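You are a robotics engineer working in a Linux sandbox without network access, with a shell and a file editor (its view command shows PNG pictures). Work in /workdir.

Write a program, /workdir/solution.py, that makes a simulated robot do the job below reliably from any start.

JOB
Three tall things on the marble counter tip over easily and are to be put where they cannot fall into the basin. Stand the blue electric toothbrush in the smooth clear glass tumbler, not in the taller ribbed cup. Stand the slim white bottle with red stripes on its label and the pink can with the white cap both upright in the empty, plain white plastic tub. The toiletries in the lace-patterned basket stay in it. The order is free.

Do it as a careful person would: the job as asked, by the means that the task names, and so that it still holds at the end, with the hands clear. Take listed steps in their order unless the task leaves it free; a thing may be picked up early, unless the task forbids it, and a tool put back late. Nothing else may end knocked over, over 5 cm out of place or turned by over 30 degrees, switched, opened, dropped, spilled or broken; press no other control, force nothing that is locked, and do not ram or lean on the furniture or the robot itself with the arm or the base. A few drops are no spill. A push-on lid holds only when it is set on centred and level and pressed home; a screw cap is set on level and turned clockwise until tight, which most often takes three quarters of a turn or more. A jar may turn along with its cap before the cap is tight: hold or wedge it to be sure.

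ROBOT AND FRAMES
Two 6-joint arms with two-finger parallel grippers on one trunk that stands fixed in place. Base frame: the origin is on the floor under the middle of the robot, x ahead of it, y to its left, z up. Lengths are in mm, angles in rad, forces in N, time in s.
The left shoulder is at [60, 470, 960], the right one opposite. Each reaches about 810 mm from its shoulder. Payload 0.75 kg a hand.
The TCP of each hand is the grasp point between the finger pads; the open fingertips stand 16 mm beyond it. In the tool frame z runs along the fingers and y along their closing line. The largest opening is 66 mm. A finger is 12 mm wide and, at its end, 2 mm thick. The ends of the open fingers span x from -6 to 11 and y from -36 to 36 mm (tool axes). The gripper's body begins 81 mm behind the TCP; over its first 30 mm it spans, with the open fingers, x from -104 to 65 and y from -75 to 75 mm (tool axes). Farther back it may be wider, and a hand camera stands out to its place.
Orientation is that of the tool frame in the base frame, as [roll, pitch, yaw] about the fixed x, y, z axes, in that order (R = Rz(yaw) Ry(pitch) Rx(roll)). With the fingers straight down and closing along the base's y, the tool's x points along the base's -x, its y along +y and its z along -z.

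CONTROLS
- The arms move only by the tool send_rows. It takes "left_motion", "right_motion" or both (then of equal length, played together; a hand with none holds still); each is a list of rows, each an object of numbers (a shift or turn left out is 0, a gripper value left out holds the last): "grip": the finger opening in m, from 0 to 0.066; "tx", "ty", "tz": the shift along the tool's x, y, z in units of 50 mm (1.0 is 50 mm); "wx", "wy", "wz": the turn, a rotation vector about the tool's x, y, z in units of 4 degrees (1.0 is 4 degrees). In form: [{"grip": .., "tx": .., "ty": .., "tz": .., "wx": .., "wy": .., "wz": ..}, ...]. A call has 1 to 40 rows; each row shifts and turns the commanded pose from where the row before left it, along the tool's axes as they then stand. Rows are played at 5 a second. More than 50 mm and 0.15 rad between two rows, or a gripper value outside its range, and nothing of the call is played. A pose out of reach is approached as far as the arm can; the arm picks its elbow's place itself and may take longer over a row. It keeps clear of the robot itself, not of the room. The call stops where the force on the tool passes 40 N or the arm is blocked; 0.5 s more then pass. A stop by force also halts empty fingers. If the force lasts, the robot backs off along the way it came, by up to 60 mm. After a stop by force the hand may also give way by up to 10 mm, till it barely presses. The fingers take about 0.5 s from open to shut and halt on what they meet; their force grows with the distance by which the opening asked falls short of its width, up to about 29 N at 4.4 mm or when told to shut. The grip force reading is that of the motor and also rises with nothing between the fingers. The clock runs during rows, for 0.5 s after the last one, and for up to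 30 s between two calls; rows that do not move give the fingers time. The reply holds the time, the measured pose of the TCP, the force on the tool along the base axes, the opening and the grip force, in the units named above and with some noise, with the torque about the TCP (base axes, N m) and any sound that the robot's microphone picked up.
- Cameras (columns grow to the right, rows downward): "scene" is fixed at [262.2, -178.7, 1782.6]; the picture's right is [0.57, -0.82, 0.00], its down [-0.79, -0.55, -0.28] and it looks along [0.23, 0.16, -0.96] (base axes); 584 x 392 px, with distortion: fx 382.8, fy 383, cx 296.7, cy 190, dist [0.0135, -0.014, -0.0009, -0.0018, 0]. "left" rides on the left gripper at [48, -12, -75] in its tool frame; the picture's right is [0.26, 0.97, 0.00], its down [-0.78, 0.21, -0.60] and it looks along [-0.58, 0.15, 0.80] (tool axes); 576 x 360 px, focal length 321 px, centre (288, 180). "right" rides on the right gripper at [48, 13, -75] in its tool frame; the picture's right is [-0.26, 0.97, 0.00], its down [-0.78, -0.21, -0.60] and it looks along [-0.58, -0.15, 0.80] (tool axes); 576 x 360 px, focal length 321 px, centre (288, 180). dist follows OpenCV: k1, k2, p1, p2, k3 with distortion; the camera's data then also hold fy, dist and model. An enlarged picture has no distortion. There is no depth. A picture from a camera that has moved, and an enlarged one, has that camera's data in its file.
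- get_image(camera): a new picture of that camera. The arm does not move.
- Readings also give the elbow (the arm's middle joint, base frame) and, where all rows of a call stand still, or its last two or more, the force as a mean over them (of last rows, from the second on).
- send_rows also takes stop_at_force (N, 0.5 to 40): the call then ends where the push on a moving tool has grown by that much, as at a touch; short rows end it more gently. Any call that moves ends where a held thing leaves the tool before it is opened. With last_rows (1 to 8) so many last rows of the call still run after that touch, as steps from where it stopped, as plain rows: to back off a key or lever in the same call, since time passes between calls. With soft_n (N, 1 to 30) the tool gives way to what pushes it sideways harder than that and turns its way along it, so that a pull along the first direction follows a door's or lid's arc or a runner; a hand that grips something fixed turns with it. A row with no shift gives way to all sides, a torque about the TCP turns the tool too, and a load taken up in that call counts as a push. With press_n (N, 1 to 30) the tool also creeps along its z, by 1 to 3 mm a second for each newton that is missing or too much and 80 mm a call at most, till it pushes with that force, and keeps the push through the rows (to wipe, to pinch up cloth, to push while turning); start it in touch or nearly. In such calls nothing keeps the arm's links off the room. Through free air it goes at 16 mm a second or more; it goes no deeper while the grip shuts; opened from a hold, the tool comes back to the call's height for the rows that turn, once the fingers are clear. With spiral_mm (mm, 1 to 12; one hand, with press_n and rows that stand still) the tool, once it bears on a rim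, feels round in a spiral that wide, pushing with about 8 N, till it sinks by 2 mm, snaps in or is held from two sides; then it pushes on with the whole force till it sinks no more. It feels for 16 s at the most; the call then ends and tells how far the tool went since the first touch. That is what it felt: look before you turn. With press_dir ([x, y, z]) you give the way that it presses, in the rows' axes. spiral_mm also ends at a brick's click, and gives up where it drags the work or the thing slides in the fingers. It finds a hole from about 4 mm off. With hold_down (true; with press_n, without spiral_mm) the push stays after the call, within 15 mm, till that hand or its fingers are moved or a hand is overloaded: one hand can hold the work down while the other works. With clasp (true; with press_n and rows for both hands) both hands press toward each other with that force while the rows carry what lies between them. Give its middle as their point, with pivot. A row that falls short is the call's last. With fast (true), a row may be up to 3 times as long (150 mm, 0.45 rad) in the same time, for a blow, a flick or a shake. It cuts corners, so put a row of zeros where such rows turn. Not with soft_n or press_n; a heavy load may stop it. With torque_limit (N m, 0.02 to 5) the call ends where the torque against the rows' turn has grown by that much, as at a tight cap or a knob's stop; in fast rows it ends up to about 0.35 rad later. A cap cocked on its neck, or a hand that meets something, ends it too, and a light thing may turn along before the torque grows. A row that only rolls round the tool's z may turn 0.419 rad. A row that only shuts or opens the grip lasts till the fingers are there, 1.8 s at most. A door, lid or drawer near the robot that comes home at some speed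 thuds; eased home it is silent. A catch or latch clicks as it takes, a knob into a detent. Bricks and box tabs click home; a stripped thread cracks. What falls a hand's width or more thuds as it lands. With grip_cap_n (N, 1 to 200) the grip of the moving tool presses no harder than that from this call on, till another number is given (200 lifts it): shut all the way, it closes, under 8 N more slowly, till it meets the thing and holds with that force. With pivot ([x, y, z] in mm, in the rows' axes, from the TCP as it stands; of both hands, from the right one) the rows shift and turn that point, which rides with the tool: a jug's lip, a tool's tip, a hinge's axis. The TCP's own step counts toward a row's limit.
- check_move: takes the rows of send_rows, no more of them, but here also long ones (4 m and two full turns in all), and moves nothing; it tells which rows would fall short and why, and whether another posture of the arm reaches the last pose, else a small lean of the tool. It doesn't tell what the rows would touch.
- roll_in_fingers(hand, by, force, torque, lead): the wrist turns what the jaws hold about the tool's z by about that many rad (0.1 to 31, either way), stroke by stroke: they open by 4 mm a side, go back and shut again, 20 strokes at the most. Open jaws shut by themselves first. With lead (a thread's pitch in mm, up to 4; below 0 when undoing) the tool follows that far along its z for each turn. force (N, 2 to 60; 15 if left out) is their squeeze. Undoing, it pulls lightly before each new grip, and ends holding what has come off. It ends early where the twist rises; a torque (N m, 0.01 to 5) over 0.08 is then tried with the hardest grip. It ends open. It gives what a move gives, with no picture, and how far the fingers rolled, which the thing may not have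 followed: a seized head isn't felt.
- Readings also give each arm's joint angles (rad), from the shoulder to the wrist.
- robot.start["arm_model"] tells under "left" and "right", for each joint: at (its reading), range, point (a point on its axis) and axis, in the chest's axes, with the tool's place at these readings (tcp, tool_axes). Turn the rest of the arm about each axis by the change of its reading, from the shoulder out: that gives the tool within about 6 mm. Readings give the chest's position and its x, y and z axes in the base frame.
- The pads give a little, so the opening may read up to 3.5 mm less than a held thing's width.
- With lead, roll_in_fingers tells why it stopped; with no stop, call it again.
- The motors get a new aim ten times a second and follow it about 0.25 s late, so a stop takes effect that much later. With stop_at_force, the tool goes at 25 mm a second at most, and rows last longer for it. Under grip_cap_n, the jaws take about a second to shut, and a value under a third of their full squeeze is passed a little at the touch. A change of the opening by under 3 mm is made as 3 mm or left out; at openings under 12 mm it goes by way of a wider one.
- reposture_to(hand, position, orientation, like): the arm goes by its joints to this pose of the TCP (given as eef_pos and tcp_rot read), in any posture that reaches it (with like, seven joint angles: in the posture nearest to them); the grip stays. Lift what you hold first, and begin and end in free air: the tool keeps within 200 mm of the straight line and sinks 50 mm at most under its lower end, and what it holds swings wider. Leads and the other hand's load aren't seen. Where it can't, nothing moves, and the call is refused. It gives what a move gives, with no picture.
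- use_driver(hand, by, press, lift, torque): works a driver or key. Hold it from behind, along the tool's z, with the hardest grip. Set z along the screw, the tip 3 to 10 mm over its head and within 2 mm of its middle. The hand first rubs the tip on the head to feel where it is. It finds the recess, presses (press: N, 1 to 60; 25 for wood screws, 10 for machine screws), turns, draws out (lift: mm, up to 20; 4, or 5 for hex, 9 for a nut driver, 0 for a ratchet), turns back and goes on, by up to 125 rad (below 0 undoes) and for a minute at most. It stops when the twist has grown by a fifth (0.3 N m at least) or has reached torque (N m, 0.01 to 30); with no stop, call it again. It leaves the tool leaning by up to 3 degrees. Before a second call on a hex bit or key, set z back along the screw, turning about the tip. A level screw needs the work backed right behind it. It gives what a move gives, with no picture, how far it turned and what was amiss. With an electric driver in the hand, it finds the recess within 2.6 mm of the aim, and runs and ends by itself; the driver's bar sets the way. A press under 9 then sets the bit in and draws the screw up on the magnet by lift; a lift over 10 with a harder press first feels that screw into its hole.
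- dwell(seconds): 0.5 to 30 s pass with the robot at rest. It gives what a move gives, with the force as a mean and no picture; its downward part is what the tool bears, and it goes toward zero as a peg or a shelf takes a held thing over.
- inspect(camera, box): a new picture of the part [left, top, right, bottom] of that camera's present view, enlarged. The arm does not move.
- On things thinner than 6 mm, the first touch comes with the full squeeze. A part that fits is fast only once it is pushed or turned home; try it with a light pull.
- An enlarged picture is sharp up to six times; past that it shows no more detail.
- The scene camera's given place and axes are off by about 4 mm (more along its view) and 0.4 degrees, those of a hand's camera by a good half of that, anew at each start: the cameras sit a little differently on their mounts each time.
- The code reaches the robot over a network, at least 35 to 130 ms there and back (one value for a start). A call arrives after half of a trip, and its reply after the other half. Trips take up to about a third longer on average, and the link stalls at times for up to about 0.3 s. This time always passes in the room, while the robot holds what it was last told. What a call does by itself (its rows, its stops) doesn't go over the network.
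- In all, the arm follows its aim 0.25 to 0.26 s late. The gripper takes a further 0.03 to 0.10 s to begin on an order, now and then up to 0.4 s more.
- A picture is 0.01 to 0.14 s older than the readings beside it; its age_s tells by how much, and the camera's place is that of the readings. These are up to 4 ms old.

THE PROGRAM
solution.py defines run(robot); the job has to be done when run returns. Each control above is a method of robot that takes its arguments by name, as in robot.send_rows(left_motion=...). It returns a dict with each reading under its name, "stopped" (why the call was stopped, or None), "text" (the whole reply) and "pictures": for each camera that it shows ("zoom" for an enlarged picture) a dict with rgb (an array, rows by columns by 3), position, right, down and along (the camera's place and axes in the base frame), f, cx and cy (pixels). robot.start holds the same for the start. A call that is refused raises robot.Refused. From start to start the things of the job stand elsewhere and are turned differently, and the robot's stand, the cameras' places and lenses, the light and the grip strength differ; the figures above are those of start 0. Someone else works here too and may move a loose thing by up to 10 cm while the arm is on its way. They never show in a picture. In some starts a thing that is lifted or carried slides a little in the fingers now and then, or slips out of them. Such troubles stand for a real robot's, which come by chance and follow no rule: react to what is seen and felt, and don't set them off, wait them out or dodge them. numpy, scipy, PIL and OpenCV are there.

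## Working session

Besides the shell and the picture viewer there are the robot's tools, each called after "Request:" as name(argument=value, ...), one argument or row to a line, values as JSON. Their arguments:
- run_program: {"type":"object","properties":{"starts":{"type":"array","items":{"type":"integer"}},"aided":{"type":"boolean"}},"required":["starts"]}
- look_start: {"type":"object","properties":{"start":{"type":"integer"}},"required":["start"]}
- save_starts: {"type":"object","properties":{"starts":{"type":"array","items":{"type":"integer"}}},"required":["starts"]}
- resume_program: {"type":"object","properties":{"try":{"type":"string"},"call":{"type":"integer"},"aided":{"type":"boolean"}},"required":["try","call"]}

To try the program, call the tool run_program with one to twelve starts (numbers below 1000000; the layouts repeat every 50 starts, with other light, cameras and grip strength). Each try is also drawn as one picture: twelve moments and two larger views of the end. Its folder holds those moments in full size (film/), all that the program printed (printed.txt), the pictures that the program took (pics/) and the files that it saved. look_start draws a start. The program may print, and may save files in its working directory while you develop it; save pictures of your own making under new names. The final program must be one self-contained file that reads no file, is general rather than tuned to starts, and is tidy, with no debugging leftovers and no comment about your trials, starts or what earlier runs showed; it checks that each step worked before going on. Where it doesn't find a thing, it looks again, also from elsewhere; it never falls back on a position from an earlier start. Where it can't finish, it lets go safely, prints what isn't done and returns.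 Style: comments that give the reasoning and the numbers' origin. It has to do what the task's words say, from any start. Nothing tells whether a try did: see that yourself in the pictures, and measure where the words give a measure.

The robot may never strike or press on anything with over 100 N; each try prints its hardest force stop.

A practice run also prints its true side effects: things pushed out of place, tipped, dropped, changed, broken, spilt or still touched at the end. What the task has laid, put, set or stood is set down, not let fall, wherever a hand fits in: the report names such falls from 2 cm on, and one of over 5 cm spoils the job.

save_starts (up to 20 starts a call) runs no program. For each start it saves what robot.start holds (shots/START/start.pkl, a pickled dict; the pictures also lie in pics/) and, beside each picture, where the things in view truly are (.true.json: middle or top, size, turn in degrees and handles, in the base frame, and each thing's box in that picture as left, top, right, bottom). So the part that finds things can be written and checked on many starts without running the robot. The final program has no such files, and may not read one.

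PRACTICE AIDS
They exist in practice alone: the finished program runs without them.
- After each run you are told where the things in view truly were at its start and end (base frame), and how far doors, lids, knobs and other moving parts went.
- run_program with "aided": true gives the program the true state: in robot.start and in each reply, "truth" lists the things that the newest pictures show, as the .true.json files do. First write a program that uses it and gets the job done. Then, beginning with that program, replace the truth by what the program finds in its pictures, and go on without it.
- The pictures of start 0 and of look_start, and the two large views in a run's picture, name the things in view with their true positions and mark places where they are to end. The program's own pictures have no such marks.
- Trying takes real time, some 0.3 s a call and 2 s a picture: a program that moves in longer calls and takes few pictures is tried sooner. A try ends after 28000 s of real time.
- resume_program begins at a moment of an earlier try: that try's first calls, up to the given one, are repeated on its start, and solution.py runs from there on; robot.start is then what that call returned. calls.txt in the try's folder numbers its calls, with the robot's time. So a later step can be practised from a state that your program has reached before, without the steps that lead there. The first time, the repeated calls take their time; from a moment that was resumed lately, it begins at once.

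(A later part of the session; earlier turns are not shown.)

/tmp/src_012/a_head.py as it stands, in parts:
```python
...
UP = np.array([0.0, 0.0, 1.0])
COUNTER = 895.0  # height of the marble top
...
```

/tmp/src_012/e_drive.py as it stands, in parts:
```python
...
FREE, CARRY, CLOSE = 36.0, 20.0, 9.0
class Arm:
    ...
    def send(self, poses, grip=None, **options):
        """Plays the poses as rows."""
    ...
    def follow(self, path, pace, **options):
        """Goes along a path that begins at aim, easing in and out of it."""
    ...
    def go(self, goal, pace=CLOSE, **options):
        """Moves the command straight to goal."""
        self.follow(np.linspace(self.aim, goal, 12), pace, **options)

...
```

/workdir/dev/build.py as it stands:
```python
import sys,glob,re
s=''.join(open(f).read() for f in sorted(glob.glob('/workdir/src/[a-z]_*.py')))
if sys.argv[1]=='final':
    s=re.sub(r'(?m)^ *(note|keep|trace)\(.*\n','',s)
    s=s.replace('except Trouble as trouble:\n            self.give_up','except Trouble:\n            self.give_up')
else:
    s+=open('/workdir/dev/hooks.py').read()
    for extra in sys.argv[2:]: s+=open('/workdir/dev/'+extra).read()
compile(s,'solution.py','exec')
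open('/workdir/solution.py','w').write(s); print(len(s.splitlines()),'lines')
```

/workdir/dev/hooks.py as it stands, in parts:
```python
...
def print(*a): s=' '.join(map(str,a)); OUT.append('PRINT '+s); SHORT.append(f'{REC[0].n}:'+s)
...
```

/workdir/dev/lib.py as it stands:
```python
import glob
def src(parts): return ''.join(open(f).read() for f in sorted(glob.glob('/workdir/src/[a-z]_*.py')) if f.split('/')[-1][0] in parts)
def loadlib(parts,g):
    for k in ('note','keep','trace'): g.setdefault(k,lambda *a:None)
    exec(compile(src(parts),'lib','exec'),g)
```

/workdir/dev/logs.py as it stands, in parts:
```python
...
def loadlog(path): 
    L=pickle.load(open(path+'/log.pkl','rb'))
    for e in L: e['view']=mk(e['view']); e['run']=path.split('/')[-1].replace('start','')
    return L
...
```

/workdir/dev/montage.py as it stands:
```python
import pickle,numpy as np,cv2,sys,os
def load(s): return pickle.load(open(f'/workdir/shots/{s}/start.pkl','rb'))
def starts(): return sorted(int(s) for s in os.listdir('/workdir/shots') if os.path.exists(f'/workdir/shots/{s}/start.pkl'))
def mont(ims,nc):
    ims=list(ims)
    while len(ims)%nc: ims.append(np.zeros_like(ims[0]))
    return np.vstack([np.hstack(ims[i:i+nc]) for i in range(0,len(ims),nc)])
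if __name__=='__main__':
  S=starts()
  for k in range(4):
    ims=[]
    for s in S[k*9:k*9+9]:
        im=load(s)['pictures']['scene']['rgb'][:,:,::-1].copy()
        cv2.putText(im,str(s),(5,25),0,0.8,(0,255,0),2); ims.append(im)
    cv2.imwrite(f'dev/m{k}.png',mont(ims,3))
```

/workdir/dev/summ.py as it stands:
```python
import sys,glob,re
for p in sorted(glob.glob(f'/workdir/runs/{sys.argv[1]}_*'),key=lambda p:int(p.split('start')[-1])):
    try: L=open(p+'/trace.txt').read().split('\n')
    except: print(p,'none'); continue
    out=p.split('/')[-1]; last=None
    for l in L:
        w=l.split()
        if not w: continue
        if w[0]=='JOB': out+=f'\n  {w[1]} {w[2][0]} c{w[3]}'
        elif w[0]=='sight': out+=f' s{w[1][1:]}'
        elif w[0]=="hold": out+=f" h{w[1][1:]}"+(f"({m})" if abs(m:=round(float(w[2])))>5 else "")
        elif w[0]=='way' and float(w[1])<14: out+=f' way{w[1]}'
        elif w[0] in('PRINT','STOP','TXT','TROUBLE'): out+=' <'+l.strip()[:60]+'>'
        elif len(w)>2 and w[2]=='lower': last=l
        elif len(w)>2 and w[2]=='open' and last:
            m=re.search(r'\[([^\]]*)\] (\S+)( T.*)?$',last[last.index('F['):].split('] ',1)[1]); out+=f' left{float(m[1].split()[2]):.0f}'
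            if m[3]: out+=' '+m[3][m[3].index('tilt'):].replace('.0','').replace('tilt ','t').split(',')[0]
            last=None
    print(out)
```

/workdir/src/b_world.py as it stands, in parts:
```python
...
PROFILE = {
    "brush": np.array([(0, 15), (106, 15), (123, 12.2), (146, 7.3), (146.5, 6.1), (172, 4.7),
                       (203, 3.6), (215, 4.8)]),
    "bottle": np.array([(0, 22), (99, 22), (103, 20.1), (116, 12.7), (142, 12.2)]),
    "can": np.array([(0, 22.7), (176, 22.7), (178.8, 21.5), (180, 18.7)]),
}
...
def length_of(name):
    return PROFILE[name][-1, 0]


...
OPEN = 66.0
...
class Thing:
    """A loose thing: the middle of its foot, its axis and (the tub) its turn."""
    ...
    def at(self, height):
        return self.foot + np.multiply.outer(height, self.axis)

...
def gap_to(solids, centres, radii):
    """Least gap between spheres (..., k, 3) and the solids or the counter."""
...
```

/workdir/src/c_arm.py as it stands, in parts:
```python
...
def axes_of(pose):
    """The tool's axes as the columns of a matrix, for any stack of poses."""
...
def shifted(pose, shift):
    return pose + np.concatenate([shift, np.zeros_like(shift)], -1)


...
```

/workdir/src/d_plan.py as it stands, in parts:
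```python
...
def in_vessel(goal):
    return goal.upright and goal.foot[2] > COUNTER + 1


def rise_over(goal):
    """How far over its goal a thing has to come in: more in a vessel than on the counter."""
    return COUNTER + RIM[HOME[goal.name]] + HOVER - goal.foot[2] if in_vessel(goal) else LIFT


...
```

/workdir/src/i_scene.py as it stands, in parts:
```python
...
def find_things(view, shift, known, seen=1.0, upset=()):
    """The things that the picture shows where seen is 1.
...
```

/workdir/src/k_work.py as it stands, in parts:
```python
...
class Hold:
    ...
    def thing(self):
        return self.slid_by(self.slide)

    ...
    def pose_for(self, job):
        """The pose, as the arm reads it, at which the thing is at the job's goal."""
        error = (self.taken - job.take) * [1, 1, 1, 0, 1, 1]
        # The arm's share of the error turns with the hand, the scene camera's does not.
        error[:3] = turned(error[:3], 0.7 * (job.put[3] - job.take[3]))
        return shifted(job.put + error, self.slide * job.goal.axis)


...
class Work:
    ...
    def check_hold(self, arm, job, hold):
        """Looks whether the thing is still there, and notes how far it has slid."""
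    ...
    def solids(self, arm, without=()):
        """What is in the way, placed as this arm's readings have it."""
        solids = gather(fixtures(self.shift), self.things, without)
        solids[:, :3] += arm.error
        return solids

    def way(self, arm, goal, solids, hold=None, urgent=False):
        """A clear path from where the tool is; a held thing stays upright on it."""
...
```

```bash
cd /workdir/dev && python summ.py 013; cat /tmp/tres.txt
```

```text
013_start29
  bottle l c0.28 s.16 s.31 s.29 s.26 h.10 h.13 h.13 h.15 h.15 left3 t0 z[899 s.26
  can r c0.20 s.39 s.39 s.33 s.35 h.31 way11.30 h.30 h.31 h.34 h.31 h.28 left3 t1 z[899 s.41
  brush r c0.01 s.31 s.39 s.44 s.46 h.21(17) <TROUBLE the brush slid in the fingers 0 T[427.0, -194.0, 101> left-1 t1 z[895 <PRINT the brush slid in the fingers; looking again>
  brush r c0.01 s.30 s.39 s.42 s.45 h.32 h.28 h.29 left-0 t0 z[907 s.38
013_start30
  can r c0.34 s.45 s.48 s.47 s.47 h.38 h.35 h.33 h.40 h.42 left-2 t2 z[899 s.50
  brush r c0.06 s.32 s.37 s.40 s.39 h.27 h.41 h.38 h.34 left0 t1 z[907 s.39
  bottle r c0.06 s.18 s.22 s.29 s.31 h.17 h.23 h.24 h.18 h.22 left-3 t0 z[899 s.29
013_start52
  brush r c0.12 s.44 s.44 s.47 s.50 h.42 way12.98 way12.98 h.43 h.47 left-2 t1 z[907 s.39
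  bottle l c0.11 s.28 s.27 s.23 s.26 h.18 h.16 h.21 h.18 left-2 t2 z[899 s.30
  can l c0.07 s.41 s.40 s.39 s.32 h.28 h.31 h.34 h.33(6) left-3 t0 z[899 s.38
013_start53
  brush r c0.46 s.39 s.44 s.41 s.41 h.36 h.27 h.27 h.29 left-2 t1 z[907 s.41
  can r c0.45 s.45 s.43 s.43 s.44 h.42 h.41 h.39 h.42 left4 t1 z[899 s.47
  bottle l c0.26 s.21 s.20 s.14 s.19 h.12 h.14 h.20 h.17 left-4 t2 z[899 s.24
013_start56
  bottle l c0.65 s.28 s.33 s.31 s.26 h.16 h.16 h.23 h.20 left-2 t2 z[898 s.26
  can r c0.49 s.46 s.46 s.45 s.43 h.33 <STOP stopped in row 3 (right hand): the force on the tool pa> <PRINT the right arm was stopped: stopped in row 3 (right han> h.35 h.35 h.33 h.38 h.37 left4 t2 z[899 s.47
  brush r c0.01 s.32 s.33 s.32 s.42 h.36 h.36 h.35 h.32 left0 t1 z[907 s.40
013_start58
  can r c0.61 s.46 s.46 s.39 s.41 <STOP stopped in row 4 (right hand): the force on the tool pa> <PRINT the right arm was stopped: stopped in row 4 (right han> h.30 h.28 h.29 h.31 h.33 left-3 t4 z[898 s.41
  brush r c0.05 s.34 s.38 s.39 s.40 h.26 h.34 h.33 left1 t1 z[907 s.37
  bottle l c0.04 s.24 s.26 s.28 s.29 h.24(23) <TROUBLE the bottle slid in the fingers 0 T[607.0, 236.0, 966> left-0 t1 z[895 <PRINT the bottle slid in the fingers; looking again>
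  bottle l c0.04 s.27 s.28 s.29 s.33 h.20 h.20 h.19 h.11 left-0 t0 z[899 s.24
013_start59
  bottle l c0.41 s.20 s.27 s.25 s.26 h.19 h.16 h.15 h.23 left-4 t0 z[899 s.24
  can r c0.27 s.36 s.52 s.45 s.48 h.33(17) <TROUBLE the can slid in the fingers 0 T[692.0, -97.0, 1002.0> left0 t3 z[894 <PRINT the can slid in the fingers; looking again>
  can r c0.37 s.34 s.53 s.51 s.50 h.46 h.43 h.43 h.48(6) h.49(6) left-4 t4 z[898 s.51
  brush r c0.01 s.34 s.43 s.52 s.58 h.46 h.41 h.41 h.33 left1 t0 z[907 s.43
013_start60
  can r c0.57 s.47 s.53 s.52 s.48 h.42 way7.99 way7.99 h.47 h.42 h.44 left1 t0 z[899 s.46
  brush r c0.25 s.38 s.43 s.40 s.47 h.39 h.34 h.40 left0 t1 z[907 s.38
  bottle l c0.25 s.31 s.33 s.30 s.27 h.23 way11.48 h.21 h.15 h.16 left4 t2 z[899 s.29
0 bottle [566.  -0.] a149 [3s] | bottle l c1.20 p144 y 149  22 g -4 44 r  3 16 50 h60 b40 UP then 0.0
0 bottle [472.  84.] a114 [4s] | bottle l c0.19 p120 y 114  45 g 15 42 r 24 19 51 h60 b0 UP then 0.0
0 bottle [546.  60.] a-64 [4s] | bottle l c2.90 p72 y -64 -90 g  3 -1 r 41  9 12 h60 b16 LAY [4s] | bottle l c0.98 p108 y -90  38 g  0 22 r 43 19 23 h60 b24 UP then 0.0
0 bottle [491. 141.] a-161 [4s] | bottle l c0.21 p138 y-161 -30 g 13 39 r 42 19 50 h60 b8 UP then 0.0
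1 bottle [514. 117.] a10 [3s] | bottle l c2.29 p60 y  10 -90 g  8 -0 r 34 14 41 h60 b-8 LAY [4s] | bottle r c0.67 p108 y -90 -53 g  0 22 r 36 14 34 h60 b24 UP then 0.0
1 bottle [471.  99.] a4 [3s] | bottle l c1.32 p90 y   4   0 g  3 19 r  7 11 19 h85 b-16 UP then 0.0
1 brush [ 455. -224.] a121 [2s] | brush  r c0.54 p114 y 121 120 g  3 27 r 34 18 43 h55 b-8 UP then 0.0
1 bottle [513. 142.] a-28 [3s] | bottle l c3.34 p78 y -28 -90 g 12 -8 r 20 10 17 h60 b0 LAY [3s] | bottle l c1.01 p102 y -90  30 g -0 37 r 43 19 37 h85 b24 UP then 0.0
2 brush [ 527. -185.] a82 [1s] | brush  r c2.30 p102 y  82 120 g -5  7 r 20  2 15 h55 b-24 UP then 0.0
2 brush [ 437. -203.] a22 [2s] | brush  r c0.94 p108 y  22 -38 g  3 17 r 35 -7 29 h55 b-8 UP then 0.0
2 bottle [541. 190.] a99 [3s] | bottle l c1.71 p84 y  99  30 g -1  7 r 17  8  7 h85 b-24 UP then 0.0
2 bottle [563. 148.] a-141 [2s] | bottle l c0.70 p114 y-141  30 g  5 32 r 39 18 40 h60 b16 UP then 0.0
3 brush [ 485. -189.] a-39 [2s] | brush  r c0.67 p120 y -39 -38 g  1 37 r 37 14 50 h55 b16 UP then 0.0
3 bottle [507. 134.] a80 [3s] | bottle l c0.76 p90 y  80  38 g  7 19 r 19 11 19 h85 b-8 UP then 0.1
3 can [611.  -0.] a-127 [2s] NONE
3 brush [ 371. -175.] a22 [2s] | brush  r c0.75 p108 y  22 -38 g  3 17 r 42-10 29 h55 b8 UP then 0.0
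4 bottle [500.  70.] a39 [3s] | bottle l c2.12 p84 y  39  38 g  3  7 r 10  5  7 h85 b-16 UP then 0.1
4 bottle [574. 168.] a-54 [3s] | bottle l c2.51 p84 y -54  38 g -8  7 r 40 13  7 h85 b40 UP then 0.0
4 bottle [541.  90.] a-14 [3s] NONE
4 bottle [607. 188.] a-38 [3s] | bottle l c5.22 p72 y -38  90 g-11 -5 r 37  1 43 h60 b48 LAY [3s] | bottle l c1.24 p90 y  90  38 g -1 19 r 15  7 19 h85 b-24 UP then 0.1
5 can [582. -14.] a111 [2s] NONE
5 bottle [565. 129.] a-158 [3s] | bottle l c0.83 p114 y-158  -7 g  5 28 r 31 12 48 h60 b16 UP then 0.0
5 can [601. -94.] a-157 [3s] NONE
5 bottle [523. 204.] a134 [3s] | bottle l c1.23 p132 y-226 -60 g -1 19 r 31 12 47 h35 b-32 UP then 0.0
6 bottle [510. 299.] a-56 [4s] | bottle l c0.49 p114 y -56 -15 g  5 32 r 32  5 48 h60 b16 UP then 0.0
6 bottle [567. 206.] a-61 [8s] | bottle l c1.24 p90 y -61   0 g -1 19 r 42 19 19 h85 b24 UP then 0.0
6 can [623. -41.] a31 [4s] NONE
6 bottle [551. 191.] a-17 [12s] | bottle l c1.85 p72 y -17-120 g 12 -5 r 35 10 43 h60 b0 LAY [10s] | bottle r c0.21 p120 y-120 -53 g 15 42 r 39 10 51 h60 b0 UP then 0.0
7 brush [ 482. -152.] a-71 [9s] | brush  r c0.56 p132 y -71   0 g  2 40 r 37 19 50 h55 b16 UP then 0.0
7 can [567.   3.] a-111 [7s] NONE
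7 bottle [586.  89.] a119 [4s] | bottle l c1.78 p138 y 119   0 g  4 47 r  5  3 50 h85 b-24 UP then 0.0
7 brush [494. -96.] a4 [2s] | brush  r c1.85 p84 y   4-120 g  1  5 r 30  9 43 h55 b8 LAY [4s] | brush  r c0.33 p120 y-120 -68 g  8 37 r 44 23 50 h55 b0 UP then 0.0
8 bottle [579. 224.] a113 [4s] | bottle l c2.85 p84 y 113  -7 g -8  7 r 26  3  7 h85 b-40 UP then 0.0
8 bottle [590. 236.] a-78 [20s] | bottle l c1.09 p114 y -78 -30 g -3 32 r 30  8 48 h60 b32 UP then 0.0
8 bottle [541. 169.] a89 [12s] | bottle l c1.32 p90 y  89  -7 g -1 19 r  7  7 19 h85 b-24 UP then 0.0
8 brush [ 451. -109.] a-131 [2s] | brush  r c0.38 p132 y-131 -45 g  9 40 r 43 17 50 h55 b0 UP then 0.0
9 bottle [603. 111.] a-77 [16s] | bottle l c4.47 p78 y -77  90 g -5 -5 r 41 19 43 h60 b32 LAY [15s] | bottle l c1.43 p90 y  90  30 g -5 19 r 24  9 19 h85 b-32 UP then 0.1
9 bottle [543.  92.] a174 [3s] | bottle l c0.95 p138 y-186 -22 g  4 38 r 42 16 47 h85 b24 UP then 0.1
9 can [ 668. -184.] a87 [2s] NONE
9 can [ 660. -104.] a-84 [3s] | can    r c2.62 p144 y -84  30 g -2 80 r  3  7 49 h145 b32 UP then 0.0
10 bottle [510.  54.] a117 [7s] | bottle l c0.95 p114 y 117  22 g  1 32 r 26 13 48 h60 b-24 UP then 0.1
10 brush [ 473. -356.] a146 [14s] | brush  r c0.31 p132 y 146  30 g  9 40 r 43 23 41 h55 b0 UP then 0.0
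10 brush [ 471. -319.] a169 [4s] | brush  r c0.34 p120 y 169  82 g  8 37 r 44 23 39 h55 b0 UP then 0.0
10 bottle [544.  29.] a-127 [4s] | bottle l c1.20 p108 y-127   7 g -4 22 r 38 19 34 h60 b32 UP then 0.1
11 bottle [615.  97.] a132 [17s] | bottle l c1.48 p132 y-228 -22 g -5 30 r 35  7 49 h60 b-40 UP then 0.0
11 bottle [594. 109.] a-58 [5s] NONE
11 bottle [522. 121.] a86 [5s] | bottle l c1.64 p84 y  86  30 g -1  7 r 16 12  7 h85 b-24 UP then 0.0
11 can [ 726. -101.] a-174 [1s] NONE
```

```bash
cd /workdir && awk '/JOB brush/{f=1} f' runs/013_start29/trace.txt | cut -c1-260 | head -70
```

```text
JOB brush right 0.01 [ 428.6 -187.2 1055.    67.5   30.     0. ] [ 552.4 -188.6 1067.    60.    30.     0. ] 160 brush@[ 550.9 -191.2  907. ] ax[0. 0.] T[426.0, -191.0, 1002.0] tilt 0 z[895.0, 1110.0]
way 44.51 [216.4  44.5] T[426.0, -191.0, 1002.0] tilt 0 z[895.0, 1110.0]
glass 0.92 glass@[ 551.  -191.4  895. ] ax[0. 0.] False T[550.0, -193.0, 941.0] tilt 0 z[895.0, 987.0]
tub 0.98 tub@[465.9 -66.3 895. ] ax[0. 0.] yaw91 False T[464.0, -67.0, 934.0] tilt 0 z[895.0, 973.0]
found 0 brush@[ 427.5 -190.   895. ] ax[0. 0.] 0.88 bottle@[497.9 -50.7 899. ] ax[0. 0.] 0.44 can@[432.1 -77.3 899. ] ax[0. 0.] 0.88 T[426.0, -191.0, 1002.0] tilt 0 z[895.0, 1110.0]
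brush 0.88 brush@[ 427.5 -190.   895. ] ax[0. 0.] T[426.0, -191.0, 1002.0] tilt 0 z[895.0, 1110.0]
found 0 bottle@[497.9 -50.7 899. ] ax[0. 0.] 0.44 can@[432.1 -77.3 899. ] ax[0. 0.] 0.88 T[426.0, -191.0, 1002.0] tilt 0 z[895.0, 1110.0]
can 0.88 can@[432.1 -77.3 899. ] ax[0. 0.] T[432.0, -79.0, 989.0] tilt 0 z[899.0, 1079.0]
found 0 bottle@[497.9 -50.7 899. ] ax[0. 0.] 0.44 T[426.0, -191.0, 1002.0] tilt 0 z[895.0, 1110.0]
bottle 0.44 bottle@[497.9 -50.7 899. ] ax[0. 0.] T[496.0, -51.0, 970.0] tilt 0 z[899.0, 1041.0]
sight 0.31 brush@[ 431.8 -192.7  893.6] ax[-2.4  1.3] [-2.3  1.1 -1.6] T[426.0, -191.0, 1002.0] tilt 0 z[895.0, 1110.0]
  111 t165.3 approach [ 399.6 -254.1 1078.4   67.5   29.6   -0.5] lead[ 1.3 -0.1 -3.9] w65.5 F[1.4, -0.2, 7.1] [ 26.7  67.9 -25.    0.    0.4  -2.3] T[426.0, -191.0, 1002.0] tilt 0 z[895.0, 1110.0]
sight 0.39 brush@[ 430.4 -195.1  894.1] ax[-2.   1.8] [-0.5 -1.2  0.5] T[426.0, -191.0, 1002.0] tilt 0 z[895.0, 1110.0]
  113 t173.7 approach [ 407.6 -224.8 1061.3   67.7   30.4   -2.1] lead[ 3.4  1.5 -1. ] w65.5 F[-11.7, -5.6, -1.9] [18.2 37.5 -7.4 -0.2 -0.4 -0.4] T[426.0, -191.0, 1002.0] tilt 0 z[895.0, 1110.0]
sight 0.44 brush@[ 429.9 -198.7  894. ] ax[-1.3  3.3] [ 1.6  0.5 -0.2] T[426.0, -191.0, 1002.0] tilt 0 z[895.0, 1110.0]
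  115 t175.8 approach [ 420.3 -201.8 1057.6   67.2   30.    -2.6] lead[ 2.6  1.9 -0.6] w65.5 F[-12.6, -6.1, -3.3] [ 7.  15.  -3.9  0.4 -0.1  0.2] T[426.0, -191.0, 1002.0] tilt 0 z[895.0, 1110.0]
sight 0.46 brush@[ 429.8 -199.5  893.8] ax[-1.   3.8] [ 0.8  0.9 -0.3] T[426.0, -191.0, 1002.0] tilt 0 z[895.0, 1110.0]
  117 t177.6 approach [ 427.4 -187.1 1053.4   67.6   30.    -2.5] lead[ 2.6  2.1 -0.3] w65.5 F[-12.1, -6.8, -1.9] [ 0.8  1.1 -0.   0.   0.   0.1] T[426.0, -191.0, 1002.0] tilt 0 z[895.0, 1110.0]
  118 t181.2 shut     [ 428.3 -186.8 1054.    67.6   29.9   -2.3] lead[ 1.6  1.8 -0.9] w8.3 F[-8.6, -5.2, 0.3]  T[427.0, -192.0, 1003.0] tilt 1 z[895.0, 1110.0]
  119 t183.5 rise     [ 430.5 -186.  1069.6   67.8   31.3   -0.9] lead[-0.6  1.  13.5] w6.0 F[0.9, -1.5, -8.8]  T[426.0, -194.0, 1003.0] tilt 2 z[895.0, 1111.0]
  120 t184.9 rise     [ 429.9 -186.4 1081.4   67.8   30.2   -2.2] lead[-2.2  0.6 16.1] w6.0 F[2.1, 1.9, -9.3]  T[427.0, -194.0, 1015.0] tilt 1 z[907.0, 1123.0]
hold 0.21 17.02 [-0.  -0.5  0. ] 6.00 T[427.0, -194.0, 1015.0] tilt 1 z[907.0, 1123.0]
TROUBLE the brush slid in the fingers 0 T[427.0, -194.0, 1015.0] tilt 1 z[907.0, 1123.0]
  122 t186.4 lower    [ 429.6 -186.9 1083.3   67.5   29.6   -3. ] lead[-3.3  0.2  9.2] w6.0 F[14.8, 4.8, 1.0] [ 2.   0.3 12.8 -0.  -0.4 -0.4] 6.71 T[428.0, -194.0, 1016.0] tilt 1 z[909.0, 1124.0]
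  123 t187.7 lower    [ 429.  -187.1 1080.5   67.5   29.3   -3.1] lead[-2.7  0.4  6.9] w6.0 F[13.5, 4.3, 1.5] [ 1.4  0.1 10.   0.  -0.6 -0.6] 0.00 T[428.0, -194.0, 1014.0] tilt 1 z[906.0, 1122.0]
  124 t188.9 lower    [ 427.9 -186.9 1077.7   67.7   29.2   -3.2] lead[-2.6  0.1  4.7] w6.0 F[10.8, 2.6, 2.8] [ 0.3  0.3  7.2  0.1 -0.7 -0.7] 0.00 T[427.0, -193.0, 1011.0] tilt 1 z[903.0, 1119.0]
  125 t190.1 lower    [ 426.4 -186.8 1074.9   67.5   29.5   -2.9] lead[-1.3 -0.2  2.5] w6.0 F[5.8, 4.7, 0.8] [-1.2  0.4  4.4 -0.1 -0.5 -0.4] 0.00 T[425.0, -194.0, 1008.0] tilt 1 z[900.0, 1116.0]
  126 t191.3 lower    [ 425.3 -186.7 1073.7   67.8   29.4   -2.9] lead[-0.2 -0.3 -1.3] w6.0 F[6.2, 1.8, 3.7] [-2.3  0.5  3.2  0.3 -0.6 -0.4] 3.80 T[424.0, -193.0, 1007.0] tilt 1 z[899.0, 1115.0]
  127 t192.5 lower    [ 424.3 -187.  1070.6   67.8   29.1   -3.1] lead[ 0.8  0.  -3.2] w6.0 F[2.8, 0.8, 4.0] [-3.3  0.2  0.1  0.3 -0.9 -0.6] 0.00 T[424.0, -194.0, 1004.0] tilt 1 z[896.0, 1111.0]
  128 t193.9 lower    [ 425.  -187.1 1069.6   67.6   28.5   -3.3] lead[ 0.1  0.1 -7.2] w6.0 F[4.4, 0.6, 8.2] [-2.6  0.1 -0.9  0.1 -1.4 -0.7] 4.00 T[424.0, -194.0, 1003.0] tilt 1 z[895.0, 1111.0]
  129 t195.1 lower    [ 425.8 -186.6 1069.9   67.3   27.9   -3.3] lead[ -0.7  -0.4 -12.5] w6.0 F[4.4, -0.4, 9.8] [-1.8  0.6 -0.6 -0.2 -2.1 -0.8] 9.30 T[425.0, -193.0, 1003.0] tilt 1 z[895.0, 1111.0]
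  130 t196.3 lower    [ 425.9 -186.1 1069.9   67.3   27.3   -3.5] lead[ -0.8  -0.9 -17.5] w6.0 F[6.1, 0.8, 13.9] [-1.7  1.1 -0.6 -0.2 -2.7 -1. ] 14.30 T[425.0, -193.0, 1003.0] tilt 1 z[895.0, 1110.0]
  132 t200.1 open     [ 424.7 -188.3 1067.5   67.2   29.2   -2.9] lead[ 0.4  1.3 -0.8] w66.0 F[-2.5, -0.1, 1.1]  T[426.0, -191.0, 1002.0] tilt 0 z[895.0, 1110.0]
  133 t202.9 back     [ 397.4 -252.7 1090.8   67.2   29.3   -2.5] lead[-2.4 -0.3  2.8] w66.0 F[12.8, 5.5, 0.4]  T[426.0, -191.0, 1002.0] tilt 0 z[895.0, 1110.0]
PRINT the brush slid in the fingers; looking again
way 44.16 [ 44.2 217.9] T[426.0, -191.0, 1002.0] tilt 0 z[895.0, 1110.0]
glass 0.92 glass@[ 551.  -191.2  895. ] ax[0. 0.] False
tub 0.98 tub@[465.9 -66.3 895. ] ax[0. 0.] yaw91 False T[464.0, -67.0, 934.0] tilt 0 z[895.0, 973.0]
found 0 brush@[ 427.6 -190.1  895. ] ax[0. 0.] 0.86 bottle@[497.9 -50.7 899. ] ax[0. 0.] 0.44 can@[432.1 -77.4 899. ] ax[0. 0.] 0.88 brush@[ 457.1 -213.1  904.5] ax[-28.6  22.1] 0.35 T[426.0, -191.0, 1002.0] tilt 0 z[895.0, 1110.0]
brush 0.86 brush@[ 427.6 -190.1  895. ] ax[0. 0.] T[426.0, -191.0, 1002.0] tilt 0 z[895.0, 1110.0]
found 0 bottle@[497.9 -50.7 899. ] ax[0. 0.] 0.44 can@[432.1 -77.4 899. ] ax[0. 0.] 0.88 T[426.0, -191.0, 1002.0] tilt 0 z[895.0, 1110.0]
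can 0.88 can@[432.1 -77.4 899. ] ax[0. 0.] T[432.0, -79.0, 989.0] tilt 0 z[899.0, 1079.0]
found 0 bottle@[497.9 -50.7 899. ] ax[0. 0.] 0.44 T[426.0, -191.0, 1002.0] tilt 0 z[895.0, 1110.0]
bottle 0.44 bottle@[497.9 -50.7 899. ] ax[0. 0.] T[496.0, -51.0, 970.0] tilt 0 z[899.0, 1041.0]
JOB brush right 0.01 [ 428.7 -187.4 1055.    67.5   24.     0. ] [ 552.5 -188.6 1067.    60.    24.     0. ] 160 brush@[ 551.  -191.2  907. ] ax[0. 0.] T[426.0, -191.0, 1002.0] tilt 0 z[895.0, 1110.0]
way 44.65 [211.2  44.6] T[426.0, -191.0, 1002.0] tilt 0 z[895.0, 1110.0]
glass 0.92 glass@[ 551.  -191.5  895. ] ax[0. 0.] False T[550.0, -193.0, 941.0] tilt 0 z[895.0, 987.0]
tub 0.98 tub@[465.9 -66.4 895. ] ax[0. 0.] yaw90 False T[464.0, -67.0, 934.0] tilt 0 z[895.0, 973.0]
found 0 brush@[ 427.7 -190.1  895. ] ax[0. 0.] 0.87 bottle@[497.9 -50.7 899. ] ax[0. 0.] 0.44 can@[432.1 -77.4 899. ] ax[0. 0.] 0.88 T[426.0, -191.0, 1002.0] tilt 0 z[895.0, 1110.0]
brush 0.87 brush@[ 427.7 -190.1  895. ] ax[0. 0.] T[426.0, -191.0, 1002.0] tilt 0 z[895.0, 1110.0]
found 0 bottle@[497.9 -50.7 899. ] ax[0. 0.] 0.44 can@[432.1 -77.4 899. ] ax[0. 0.] 0.88 T[426.0, -191.0, 1002.0] tilt 0 z[895.0, 1110.0]
can 0.88 can@[432.1 -77.4 899. ] ax[0. 0.] T[432.0, -79.0, 989.0] tilt 0 z[899.0, 1079.0]
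found 0 bottle@[497.9 -50.7 899. ] ax[0. 0.] 0.44 T[426.0, -191.0, 1002.0] tilt 0 z[895.0, 1110.0]
bottle 0.44 bottle@[497.9 -50.7 899. ] ax[0. 0.] T[496.0, -51.0, 970.0] tilt 0 z[899.0, 1041.0]
sight 0.30 brush@[ 433.9 -191.1  894.2] ax[-2.9  0.9] [-1.7  1.6 -1. ] T[426.0, -191.0, 1002.0] tilt 0 z[895.0, 1110.0]
  144 t223.5 approach [ 400.8 -254.8 1075.7   67.6   23.4   -0.4] lead[-0.2 -0.3 -5.1] w66.0 F[0.3, 0.7, 7.2] [ 26.2  69.1 -21.7  -0.1   0.6  -2.6] T[426.0, -191.0, 1002.0] tilt 0 z[895.0, 1110.0]
sight 0.39 brush@[ 434.9 -191.1  894.6] ax[-2.9  1.5] [1.  1.6 0.3] T[426.0, -191.0, 1002.0] tilt 0 z[895.0, 1110.0]
  146 t231.3 approach [ 407.2 -225.5 1059.6   67.2   24.5   -2.3] lead[ 3.   1.9 -1.9] w66.0 F[-9.5, -5.1, -1.1] [20.7 41.3 -5.2  0.3 -0.5 -1. ] T[426.0, -191.0, 1002.0] tilt 0 z[895.0, 1110.0]
sight 0.42 brush@[ 434.2 -193.9  894.6] ax[-2.6  1.7] [ 0.1 -2.2 -0. ] T[426.0, -191.0, 1002.0] tilt 0 z[895.0, 1110.0]
  148 t233.5 approach [ 422.5 -199.4 1056.5   67.5   24.    -3.3] lead[ 2.1  2.8 -0.7] w66.0 F[-11.5, -6.6, -1.3] [ 5.5 13.1 -2.1  0.  -0.1  0.2] T[426.0, -191.0, 1002.0] tilt 0 z[895.0, 1110.0]
sight 0.45 brush@[ 434.7 -194.2  894.5] ax[-2.6  1.9] [ 0.8  0.2 -0.1] T[426.0, -191.0, 1002.0] tilt 0 z[895.0, 1110.0]
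  150 t235.3 approach [ 427.1 -185.5 1054.7   67.6   24.1   -3.6] lead[ 3.   2.  -1.1] w66.0 F[-11.3, -6.7, -1.8] [ 1.7 -0.7 -0.4 -0.1 -0.1  0.5] T[426.0, -191.0, 1002.0] tilt 0 z[895.0, 1110.0]
  151 t238.1 shut     [ 428.5 -184.9 1055.    67.8   24.    -3.5] lead[ 1.6  1.4 -1.4] w7.8 F[-8.6, -2.5, 0.6]  T[427.0, -191.0, 1003.0] tilt 0 z[895.0, 1110.0]
  152 t239.9 rise     [ 430.3 -183.9 1067.6   67.9   25.3   -2. ] lead[-0.2  0.4 16. ] w7.8 F[0.4, 1.5, -10.5]  T[428.0, -191.0, 1016.0] tilt 2 z[908.0, 1124.0]
  153 t241.5 rise     [ 430.1 -184.6 1085.9   67.8   24.1   -3.2] lead[-1.8  0.1 15.1] w7.8 F[-0.1, 2.3, -10.3]  T[429.0, -191.0, 1034.0] tilt 0 z[926.0, 1142.0]
hold 0.32 0.07 [ 0.2 -0.2 -0.4] 7.80 T[429.0, -191.0, 1034.0] tilt 0 z[926.0, 1142.0]
way 31.58 [31.6 31.7] T[429.0, -191.0, 1034.0] tilt 0 z[926.0, 1142.0]
  155 t244.6 carried  [ 461.8 -204.5 1251.4   71.4   22.6   -4.6] lead[2.  2.5 0.8] w7.8 F[-14.8, -2.6, -12.9] 35 3 [  4.2   3.1 -14.2  -0.1   1.5   1.2] T[462.0, -209.0, 1201.0] tilt 2 z[1093.0, 1309.0]
hold 0.28 0.45 [-0.4 -0.5  0.9] 7.80 T[462.0, -209.0, 1201.0] tilt 2 z[1093.0, 1309.0]
glass 0.90 glass@[ 550.4 -190.7  895. ] ax[0. 0.] False T[550.0, -193.0, 941.0] tilt 0 z[895.0, 987.0]
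```

```bash
cd /workdir/dev && cat logs.py thand.py && python - <<'EOF'
from logs import *
L=loadlog('/workdir/runs/012_start52')
for i,e in enumerate(L):
    if e['tag'] in('survey','lookout'): print(i,e['tag'],e['now'],e['truth']['bottle'])
EOF
```

```text
from lib import *; loadlib('abcdefghi',globals())
import pickle,glob,os
from montage import mont
def mk(d):
    v=View.__new__(View); v.__dict__.update(d); return v
def loadlog(path): 
    L=pickle.load(open(path+'/log.pkl','rb'))
    for e in L: e['view']=mk(e['view']); e['run']=path.split('/')[-1].replace('start','')
    return L
def paths(pat='00[678]'): return [p for p in sorted(glob.glob(f'/workdir/runs/{pat}_*')) if os.path.exists(p+'/log.pkl') and os.path.getsize(p+'/log.pkl')>5e6]
def entries(tags,names=None,pat='00[678]'):
    for p in paths(pat):
        for e in loadlog(p):
            if e['tag'] in tags and (names is None or e['name'] in names): yield e
def fitto(rgb,w,h,txt=''):
    k=min(w/rgb.shape[1],h/rgb.shape[0]); x=cv2.resize(rgb[:,:,::-1],None,fx=k,fy=k,interpolation=cv2.INTER_AREA if k<1 else cv2.INTER_CUBIC)
    im=np.zeros((h,w,3),np.uint8); im[:x.shape[0],:x.shape[1]]=x[:h,:w]; cv2.putText(im,txt,(3,15),0,0.5,(0,255,0),1); return im
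from logs import *
import time,sys
def overlay(v,t,im=None,col=(0,255,0)):
    im=v.rgb.copy() if im is None else im
    a,b,w,_=LATHES[t.name].strokes(v.position,t.foot[None],t.axis[None])
    for p,q,k in zip(v.project(a[0]),v.project(b[0]),w[0]):
        if k and abs(p).max()<5000: cv2.line(im,tuple((p*8).astype(int)),tuple((q*8).astype(int)),col,1,cv2.LINE_AA,3)
    return im
if __name__=='__main__':
    n=sys.argv[1]; ims=[]; res=[]
    for e in entries(['pre','mid','at'],[n]):
        T=e['truth'][n]; g=Thing(n,np.array([*T['centre'][:2],895.]),UP); t0=time.time()
        t,q=locate_close(e['view'],g,(33,15,25),0.12); y=e['poses'][e['side']][3]; B=np.array([heading(y),heading(y+np.pi/2),UP])
        d=B@(t.at(GRIP_HEIGHT[n])-g.at(GRIP_HEIGHT[n])); l=np.degrees(B@t.axis)[:2]
        print(('\n'+e['run'].ljust(7)) if e['tag']=='pre' else '|','q%.2f'%q,'%4.0f%4.0f%4.0f'%tuple(d),' l%5.1f%5.1f'%tuple(l),end='')
        res.append((e['tag'],e['run'],e['view'],t,q))
        if e['tag']=='pre': ims.append(fitto(np.ascontiguousarray(overlay(e['view'],t)[::-1,::-1][100:,130:450]),320,260,e['run']))
    print(time.time()-t0)
    cv2.imwrite(f'h_{n}.png',mont(ims[:20],5))
def closeup(e,t,w=400,h=560):
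    v=e['view']; n=t.name
    big=mk({**{k:v.__dict__[k] for k in ('position','axes')},'rgb':cv2.resize(v.rgb,None,fx=2,fy=2,interpolation=cv2.INTER_CUBIC),'f':v.f*2,'centre':v.centre*2+.5})
    im=overlay(big,t); c=int(np.clip(big.project(t.at(GRIP_HEIGHT[n]))[0]-w//2,0,1152-w))
    return np.ascontiguousarray(im[:h,c:c+w][::-1,::-1,::-1])
0 survey ['brush', 'bottle', 'can', 'tub'] {'name': 'colour developer bottle', 'centre': [522.0, 149.0, 966.0], 'size': [44.0, 44.0, 142.0], 'yaw': -61.0, 'tilt': 0, 'foot_top_z': [895.0, 1037.0]}
13 survey ['brush', 'bottle', 'can', 'tub'] {'name': 'colour developer bottle', 'centre': [522.0, 149.0, 966.0], 'size': [44.0, 44.0, 142.0], 'yaw': -61.0, 'tilt': 0, 'foot_top_z': [895.0, 1037.0]}
21 survey ['brush', 'bottle', 'can', 'tub'] {'name': 'colour developer bottle', 'centre': [520.0, 149.0, 966.0], 'size': [44.0, 44.0, 142.0], 'yaw': -61.0, 'tilt': 0, 'foot_top_z': [895.0, 1037.0]}
28 survey ['brush', 'bottle', 'can', 'tub'] {'name': 'colour developer bottle', 'centre': [524.0, 49.0, 917.0], 'size': [44.0, 44.0, 142.0], 'yaw': 42.0, 'tilt': 90, 'foot_top_z': [892.0, 942.0]}
29 lookout ['brush', 'bottle', 'can', 'tub'] {'name': 'colour developer bottle', 'centre': [524.0, 49.0, 917.0], 'size': [44.0, 44.0, 142.0], 'yaw': 42.0, 'tilt': 90, 'foot_top_z': [892.0, 942.0]}
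30 lookout ['brush', 'glass', 'bottle', 'can', 'tub'] {'name': 'colour developer bottle', 'centre': [524.0, 49.0, 917.0], 'size': [44.0, 44.0, 142.0], 'yaw': 42.0, 'tilt': 90, 'foot_top_z': [892.0, 942.0]}
34 survey ['brush', 'glass', 'bottle', 'can', 'tub'] {'name': 'colour developer bottle', 'centre': [524.0, 49.0, 917.0], 'size': [44.0, 44.0, 142.0], 'yaw': 42.0, 'tilt': 90, 'foot_top_z': [892.0, 942.0]}
35 lookout ['brush', 'glass', 'bottle', 'can', 'tub'] {'name': 'colour developer bottle', 'centre': [524.0, 49.0, 917.0], 'size': [44.0, 44.0, 142.0], 'yaw': 42.0, 'tilt': 90, 'foot_top_z': [892.0, 942.0]}
36 lookout ['brush', 'bottle', 'can', 'tub', 'glass'] {'name': 'colour developer bottle', 'centre': [524.0, 49.0, 917.0], 'size': [44.0, 44.0, 142.0], 'yaw': 42.0, 'tilt': 90, 'foot_top_z': [892.0, 942.0]}
43 survey ['brush', 'bottle', 'can', 'tub'] {'name': 'colour developer bottle', 'centre': [524.0, 49.0, 917.0], 'size': [44.0, 44.0, 142.0], 'yaw': 42.0, 'tilt': 90, 'foot_top_z': [892.0, 942.0]}
44 lookout ['brush', 'bottle', 'can', 'tub'] {'name': 'colour developer bottle', 'centre': [524.0, 49.0, 917.0], 'size': [44.0, 44.0, 142.0], 'yaw': 42.0, 'tilt': 90, 'foot_top_z': [892.0, 942.0]}
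45 lookout ['brush', 'glass', 'bottle', 'can', 'tub'] {'name': 'colour developer bottle', 'centre': [524.0, 49.0, 917.0], 'size': [44.0, 44.0, 142.0], 'yaw': 42.0, 'tilt': 90, 'foot_top_z': [892.0, 942.0]}
58 survey ['brush', 'glass', 'bottle', 'can', 'tub'] {'name': 'colour developer bottle', 'centre': [524.0, 49.0, 917.0], 'size': [44.0, 44.0, 142.0], 'yaw': 42.0, 'tilt': 90, 'foot_top_z': [892.0, 942.0]}
59 lookout ['brush', 'glass', 'bottle', 'can', 'tub'] {'name': 'colour developer bottle', 'centre': [524.0, 49.0, 917.0], 'size': [44.0, 44.0, 142.0], 'yaw': 42.0, 'tilt': 90, 'foot_top_z': [892.0, 942.0]}
60 lookout ['brush', 'glass', 'bottle', 'can', 'tub'] {'name': 'colour developer bottle', 'centre': [524.0, 49.0, 917.0], 'size': [44.0, 44.0, 142.0], 'yaw': 42.0, 'tilt': 90, 'foot_top_z': [892.0, 942.0]}
61 survey ['brush', 'glass', 'bottle', 'can', 'tub'] {'name': 'colour developer bottle', 'centre': [524.0, 49.0, 917.0], 'size': [44.0, 44.0, 142.0], 'yaw': 42.0, 'tilt': 90, 'foot_top_z': [892.0, 942.0]}
62 lookout ['brush', 'glass', 'bottle', 'can', 'tub'] {'name': 'colour developer bottle', 'centre': [524.0, 49.0, 917.0], 'size': [44.0, 44.0, 142.0], 'yaw': 42.0, 'tilt': 90, 'foot_top_z': [892.0, 942.0]}
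63 lookout ['brush', 'glass', 'bottle', 'can', 'tub'] {'name': 'colour developer bottle', 'centre': [524.0, 49.0, 917.0], 'size': [44.0, 44.0, 142.0], 'yaw': 42.0, 'tilt': 90, 'foot_top_z': [892.0, 942.0]}
64 survey ['brush', 'glass', 'bottle', 'can', 'tub'] {'name': 'colour developer bottle', 'centre': [524.0, 49.0, 917.0], 'size': [44.0, 44.0, 142.0], 'yaw': 42.0, 'tilt': 90, 'foot_top_z': [892.0, 942.0]}
65 lookout ['brush', 'glass', 'bottle', 'can', 'tub'] {'name': 'colour developer bottle', 'centre': [524.0, 49.0, 917.0], 'size': [44.0, 44.0, 142.0], 'yaw': 42.0, 'tilt': 90, 'foot_top_z': [892.0, 942.0]}
66 lookout ['brush', 'glass', 'bottle', 'can', 'tub'] {'name': 'colour developer bottle', 'centre': [524.0, 49.0, 917.0], 'size': [44.0, 44.0, 142.0], 'yaw': 42.0, 'tilt': 90, 'foot_top_z': [892.0, 942.0]}
67 survey ['brush', 'glass', 'bottle', 'can', 'tub'] {'name': 'colour developer bottle', 'centre': [524.0, 49.0, 917.0], 'size': [44.0, 44.0, 142.0], 'yaw': 42.0, 'tilt': 90, 'foot_top_z': [892.0, 942.0]}
68 lookout ['brush', 'glass', 'bottle', 'can', 'tub'] {'name': 'colour developer bottle', 'centre': [524.0, 49.0, 917.0], 'size': [44.0, 44.0, 142.0], 'yaw': 42.0, 'tilt': 90, 'foot_top_z': [892.0, 942.0]}
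69 lookout ['brush', 'glass', 'bottle', 'can', 'tub'] {'name': 'colour developer bottle', 'centre': [524.0, 49.0, 917.0], 'size': [44.0, 44.0, 142.0], 'yaw': 42.0, 'tilt': 90, 'foot_top_z': [892.0, 942.0]}
```

```bash
cd /workdir/dev && cat > drop.py <<'EOF'


# ---- practice only: let go of one thing on its way, tilted, to exercise the recovery ----
ST={}
_carry=Work.carry
def _drop_carry(self,arm,job,hold):
    if 'rng' not in ST:
        ST['rng']=rng=np.random.default_rng(int(abs(self.scene_camera.position[2]*10)))
        ST['victim']=str(rng.choice(['bottle','bottle','brush','can']))
    rng=ST['rng']
    if job.name==ST['victim'] and 'done' not in ST and in_vessel(job.goal):
        ST['done']=True
        hover=shifted(hold.pose_for(job),rise_over(job.goal)*UP)
        path=self.way(arm,hover,self.solids(arm,[job.name]),hold)
        foot=np.array([p[:3]+axes_of(p)@hold.thing.foot for p in path])
        ok=np.where((gap_to(self.solids(arm,[job.name]),(foot*[1,1,0]+(COUNTER+60)*UP)[:,None],0)>35)&(foot[:,2]<COUNTER+120))[0]
        k=int(rng.choice(ok)) if len(ok) else 3
        arm.follow(path[:max(k,3)]+arm.aim-path[0],CARRY)
        a=rng.uniform(0,2*np.pi)
        arm.go(arm.aim+[0,0,5,0,0.33*np.cos(a),0.33*np.sin(a)],CARRY)
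        arm.send(np.tile(arm.aim,(5,1)),[OPEN]*5); arm.send(np.tile(arm.aim,(5,1)),[0]*5)
        print('DROP',job.name)
        self.check_hold(arm,job,hold)
    return _carry(self,arm,job,hold)
Work.carry=_drop_carry
EOF
cat > tfall0.py <<'EOF'
from logs import *
import logs,time
np.set_printoptions(suppress=True,precision=2,linewidth=200)
L=loadlog('/workdir/runs/012_start52')
logs.note=lambda *a: print(*[(x.name,x.at(length_of(x.name)/2) if x.name in PROFILE else x.foot,x.axis) if isinstance(x,Thing) else x for x in a])
for i in (21,28):
    e=L[i]; t0=time.time()
    find_things(e['view'],e['shift'],{k:Thing(*t) for k,t in L[21]['things'].items()},upset={'bottle'}); print(time.time()-t0)
EOF
python tfall0.py
```

```text
glass 0.8090146732330322 ('glass', array([ 596.02, -182.22,  895.  ]), array([0., 0., 1.])) False
tub 0.9799505114555359 ('tub', array([443.84, -29.63, 895.  ]), array([0., 0., 1.])) False
found 0 ('brush', array([ 599.72, -183.63, 1014.5 ]), array([0., 0., 1.])) 1.0156779121865889 ('bottle', array([519.92, 151.85, 966.  ]), array([0., 0., 1.])) 0.6624435127942027 ('can', array([615.03,  91.69, 985.  ]), array([0., 0., 1.])) 0.8509508074731512 ('bottle', array([550.93, 178.39, 917.  ]), array([0.76, 0.65, 0.  ])) 0.34250153727168897
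brush 1.0156779121865889 ('brush', array([ 599.72, -183.63, 1014.5 ]), array([0., 0., 1.]))
found 0 ('bottle', array([519.9 , 151.89, 966.  ]), array([0., 0., 1.])) 0.6626411598051853 ('can', array([615.03,  91.69, 985.  ]), array([0., 0., 1.])) 0.8509508074731512 ('bottle', array([550.93, 178.39, 917.  ]), array([0.76, 0.65, 0.  ])) 0.34250153727168897
can 0.8509508074731512 ('can', array([615.03,  91.69, 985.  ]), array([0., 0., 1.]))
found 0 ('bottle', array([519.93, 151.9 , 966.  ]), array([0., 0., 1.])) 0.6628680793786337 ('bottle', array([550.93, 178.39, 917.  ]), array([0.76, 0.65, 0.  ])) 0.34250153727168897
bottle 0.6628680793786337 ('bottle', array([519.93, 151.9 , 966.  ]), array([0., 0., 1.]))
23.915122270584106
glass 0.8099343729019165 ('glass', array([ 596.06, -182.17,  895.  ]), array([0., 0., 1.])) False
tub 0.9198629498481751 ('tub', array([443.81, -29.59, 895.  ]), array([0., 0., 1.])) False
found 0 ('brush', array([ 599.69, -183.63, 1014.5 ]), array([0., 0., 1.])) 1.0197697089288 ('bottle', array([514.24, 145.93, 966.  ]), array([0., 0., 1.])) 0.2633986483979494 ('can', array([615.12,  91.  , 985.  ]), array([0., 0., 1.])) 0.8581718981659162 ('bottle', array([524.31,  52.19, 917.1 ]), array([ 0.67, -0.74,  0.  ])) 0.5800992311344444
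brush 1.0197697089288 ('brush', array([ 599.69, -183.63, 1014.5 ]), array([0., 0., 1.]))
found 0 ('bottle', array([514.16, 145.85, 966.  ]), array([0., 0., 1.])) 0.2635795678177341 ('can', array([615.12,  91.  , 985.  ]), array([0., 0., 1.])) 0.8581718981659162 ('bottle', array([524.31,  52.19, 917.1 ]), array([ 0.67, -0.74,  0.  ])) 0.5800992311344444
can 0.8581718981659162 ('can', array([615.12,  91.  , 985.  ]), array([0., 0., 1.]))
found 0 ('bottle', array([514.16, 145.85, 966.  ]), array([0., 0., 1.])) 0.2635795678177341 ('bottle', array([524.31,  52.19, 917.1 ]), array([ 0.67, -0.74,  0.  ])) 0.5800992311344444
bottle 0.5800992311344444 ('bottle', array([524.31,  52.19, 917.1 ]), array([ 0.67, -0.74,  0.  ]))
23.803419828414917
```

```bash
cd /workdir && python dev/build.py dev drop.py
```

```text
1878 lines
```

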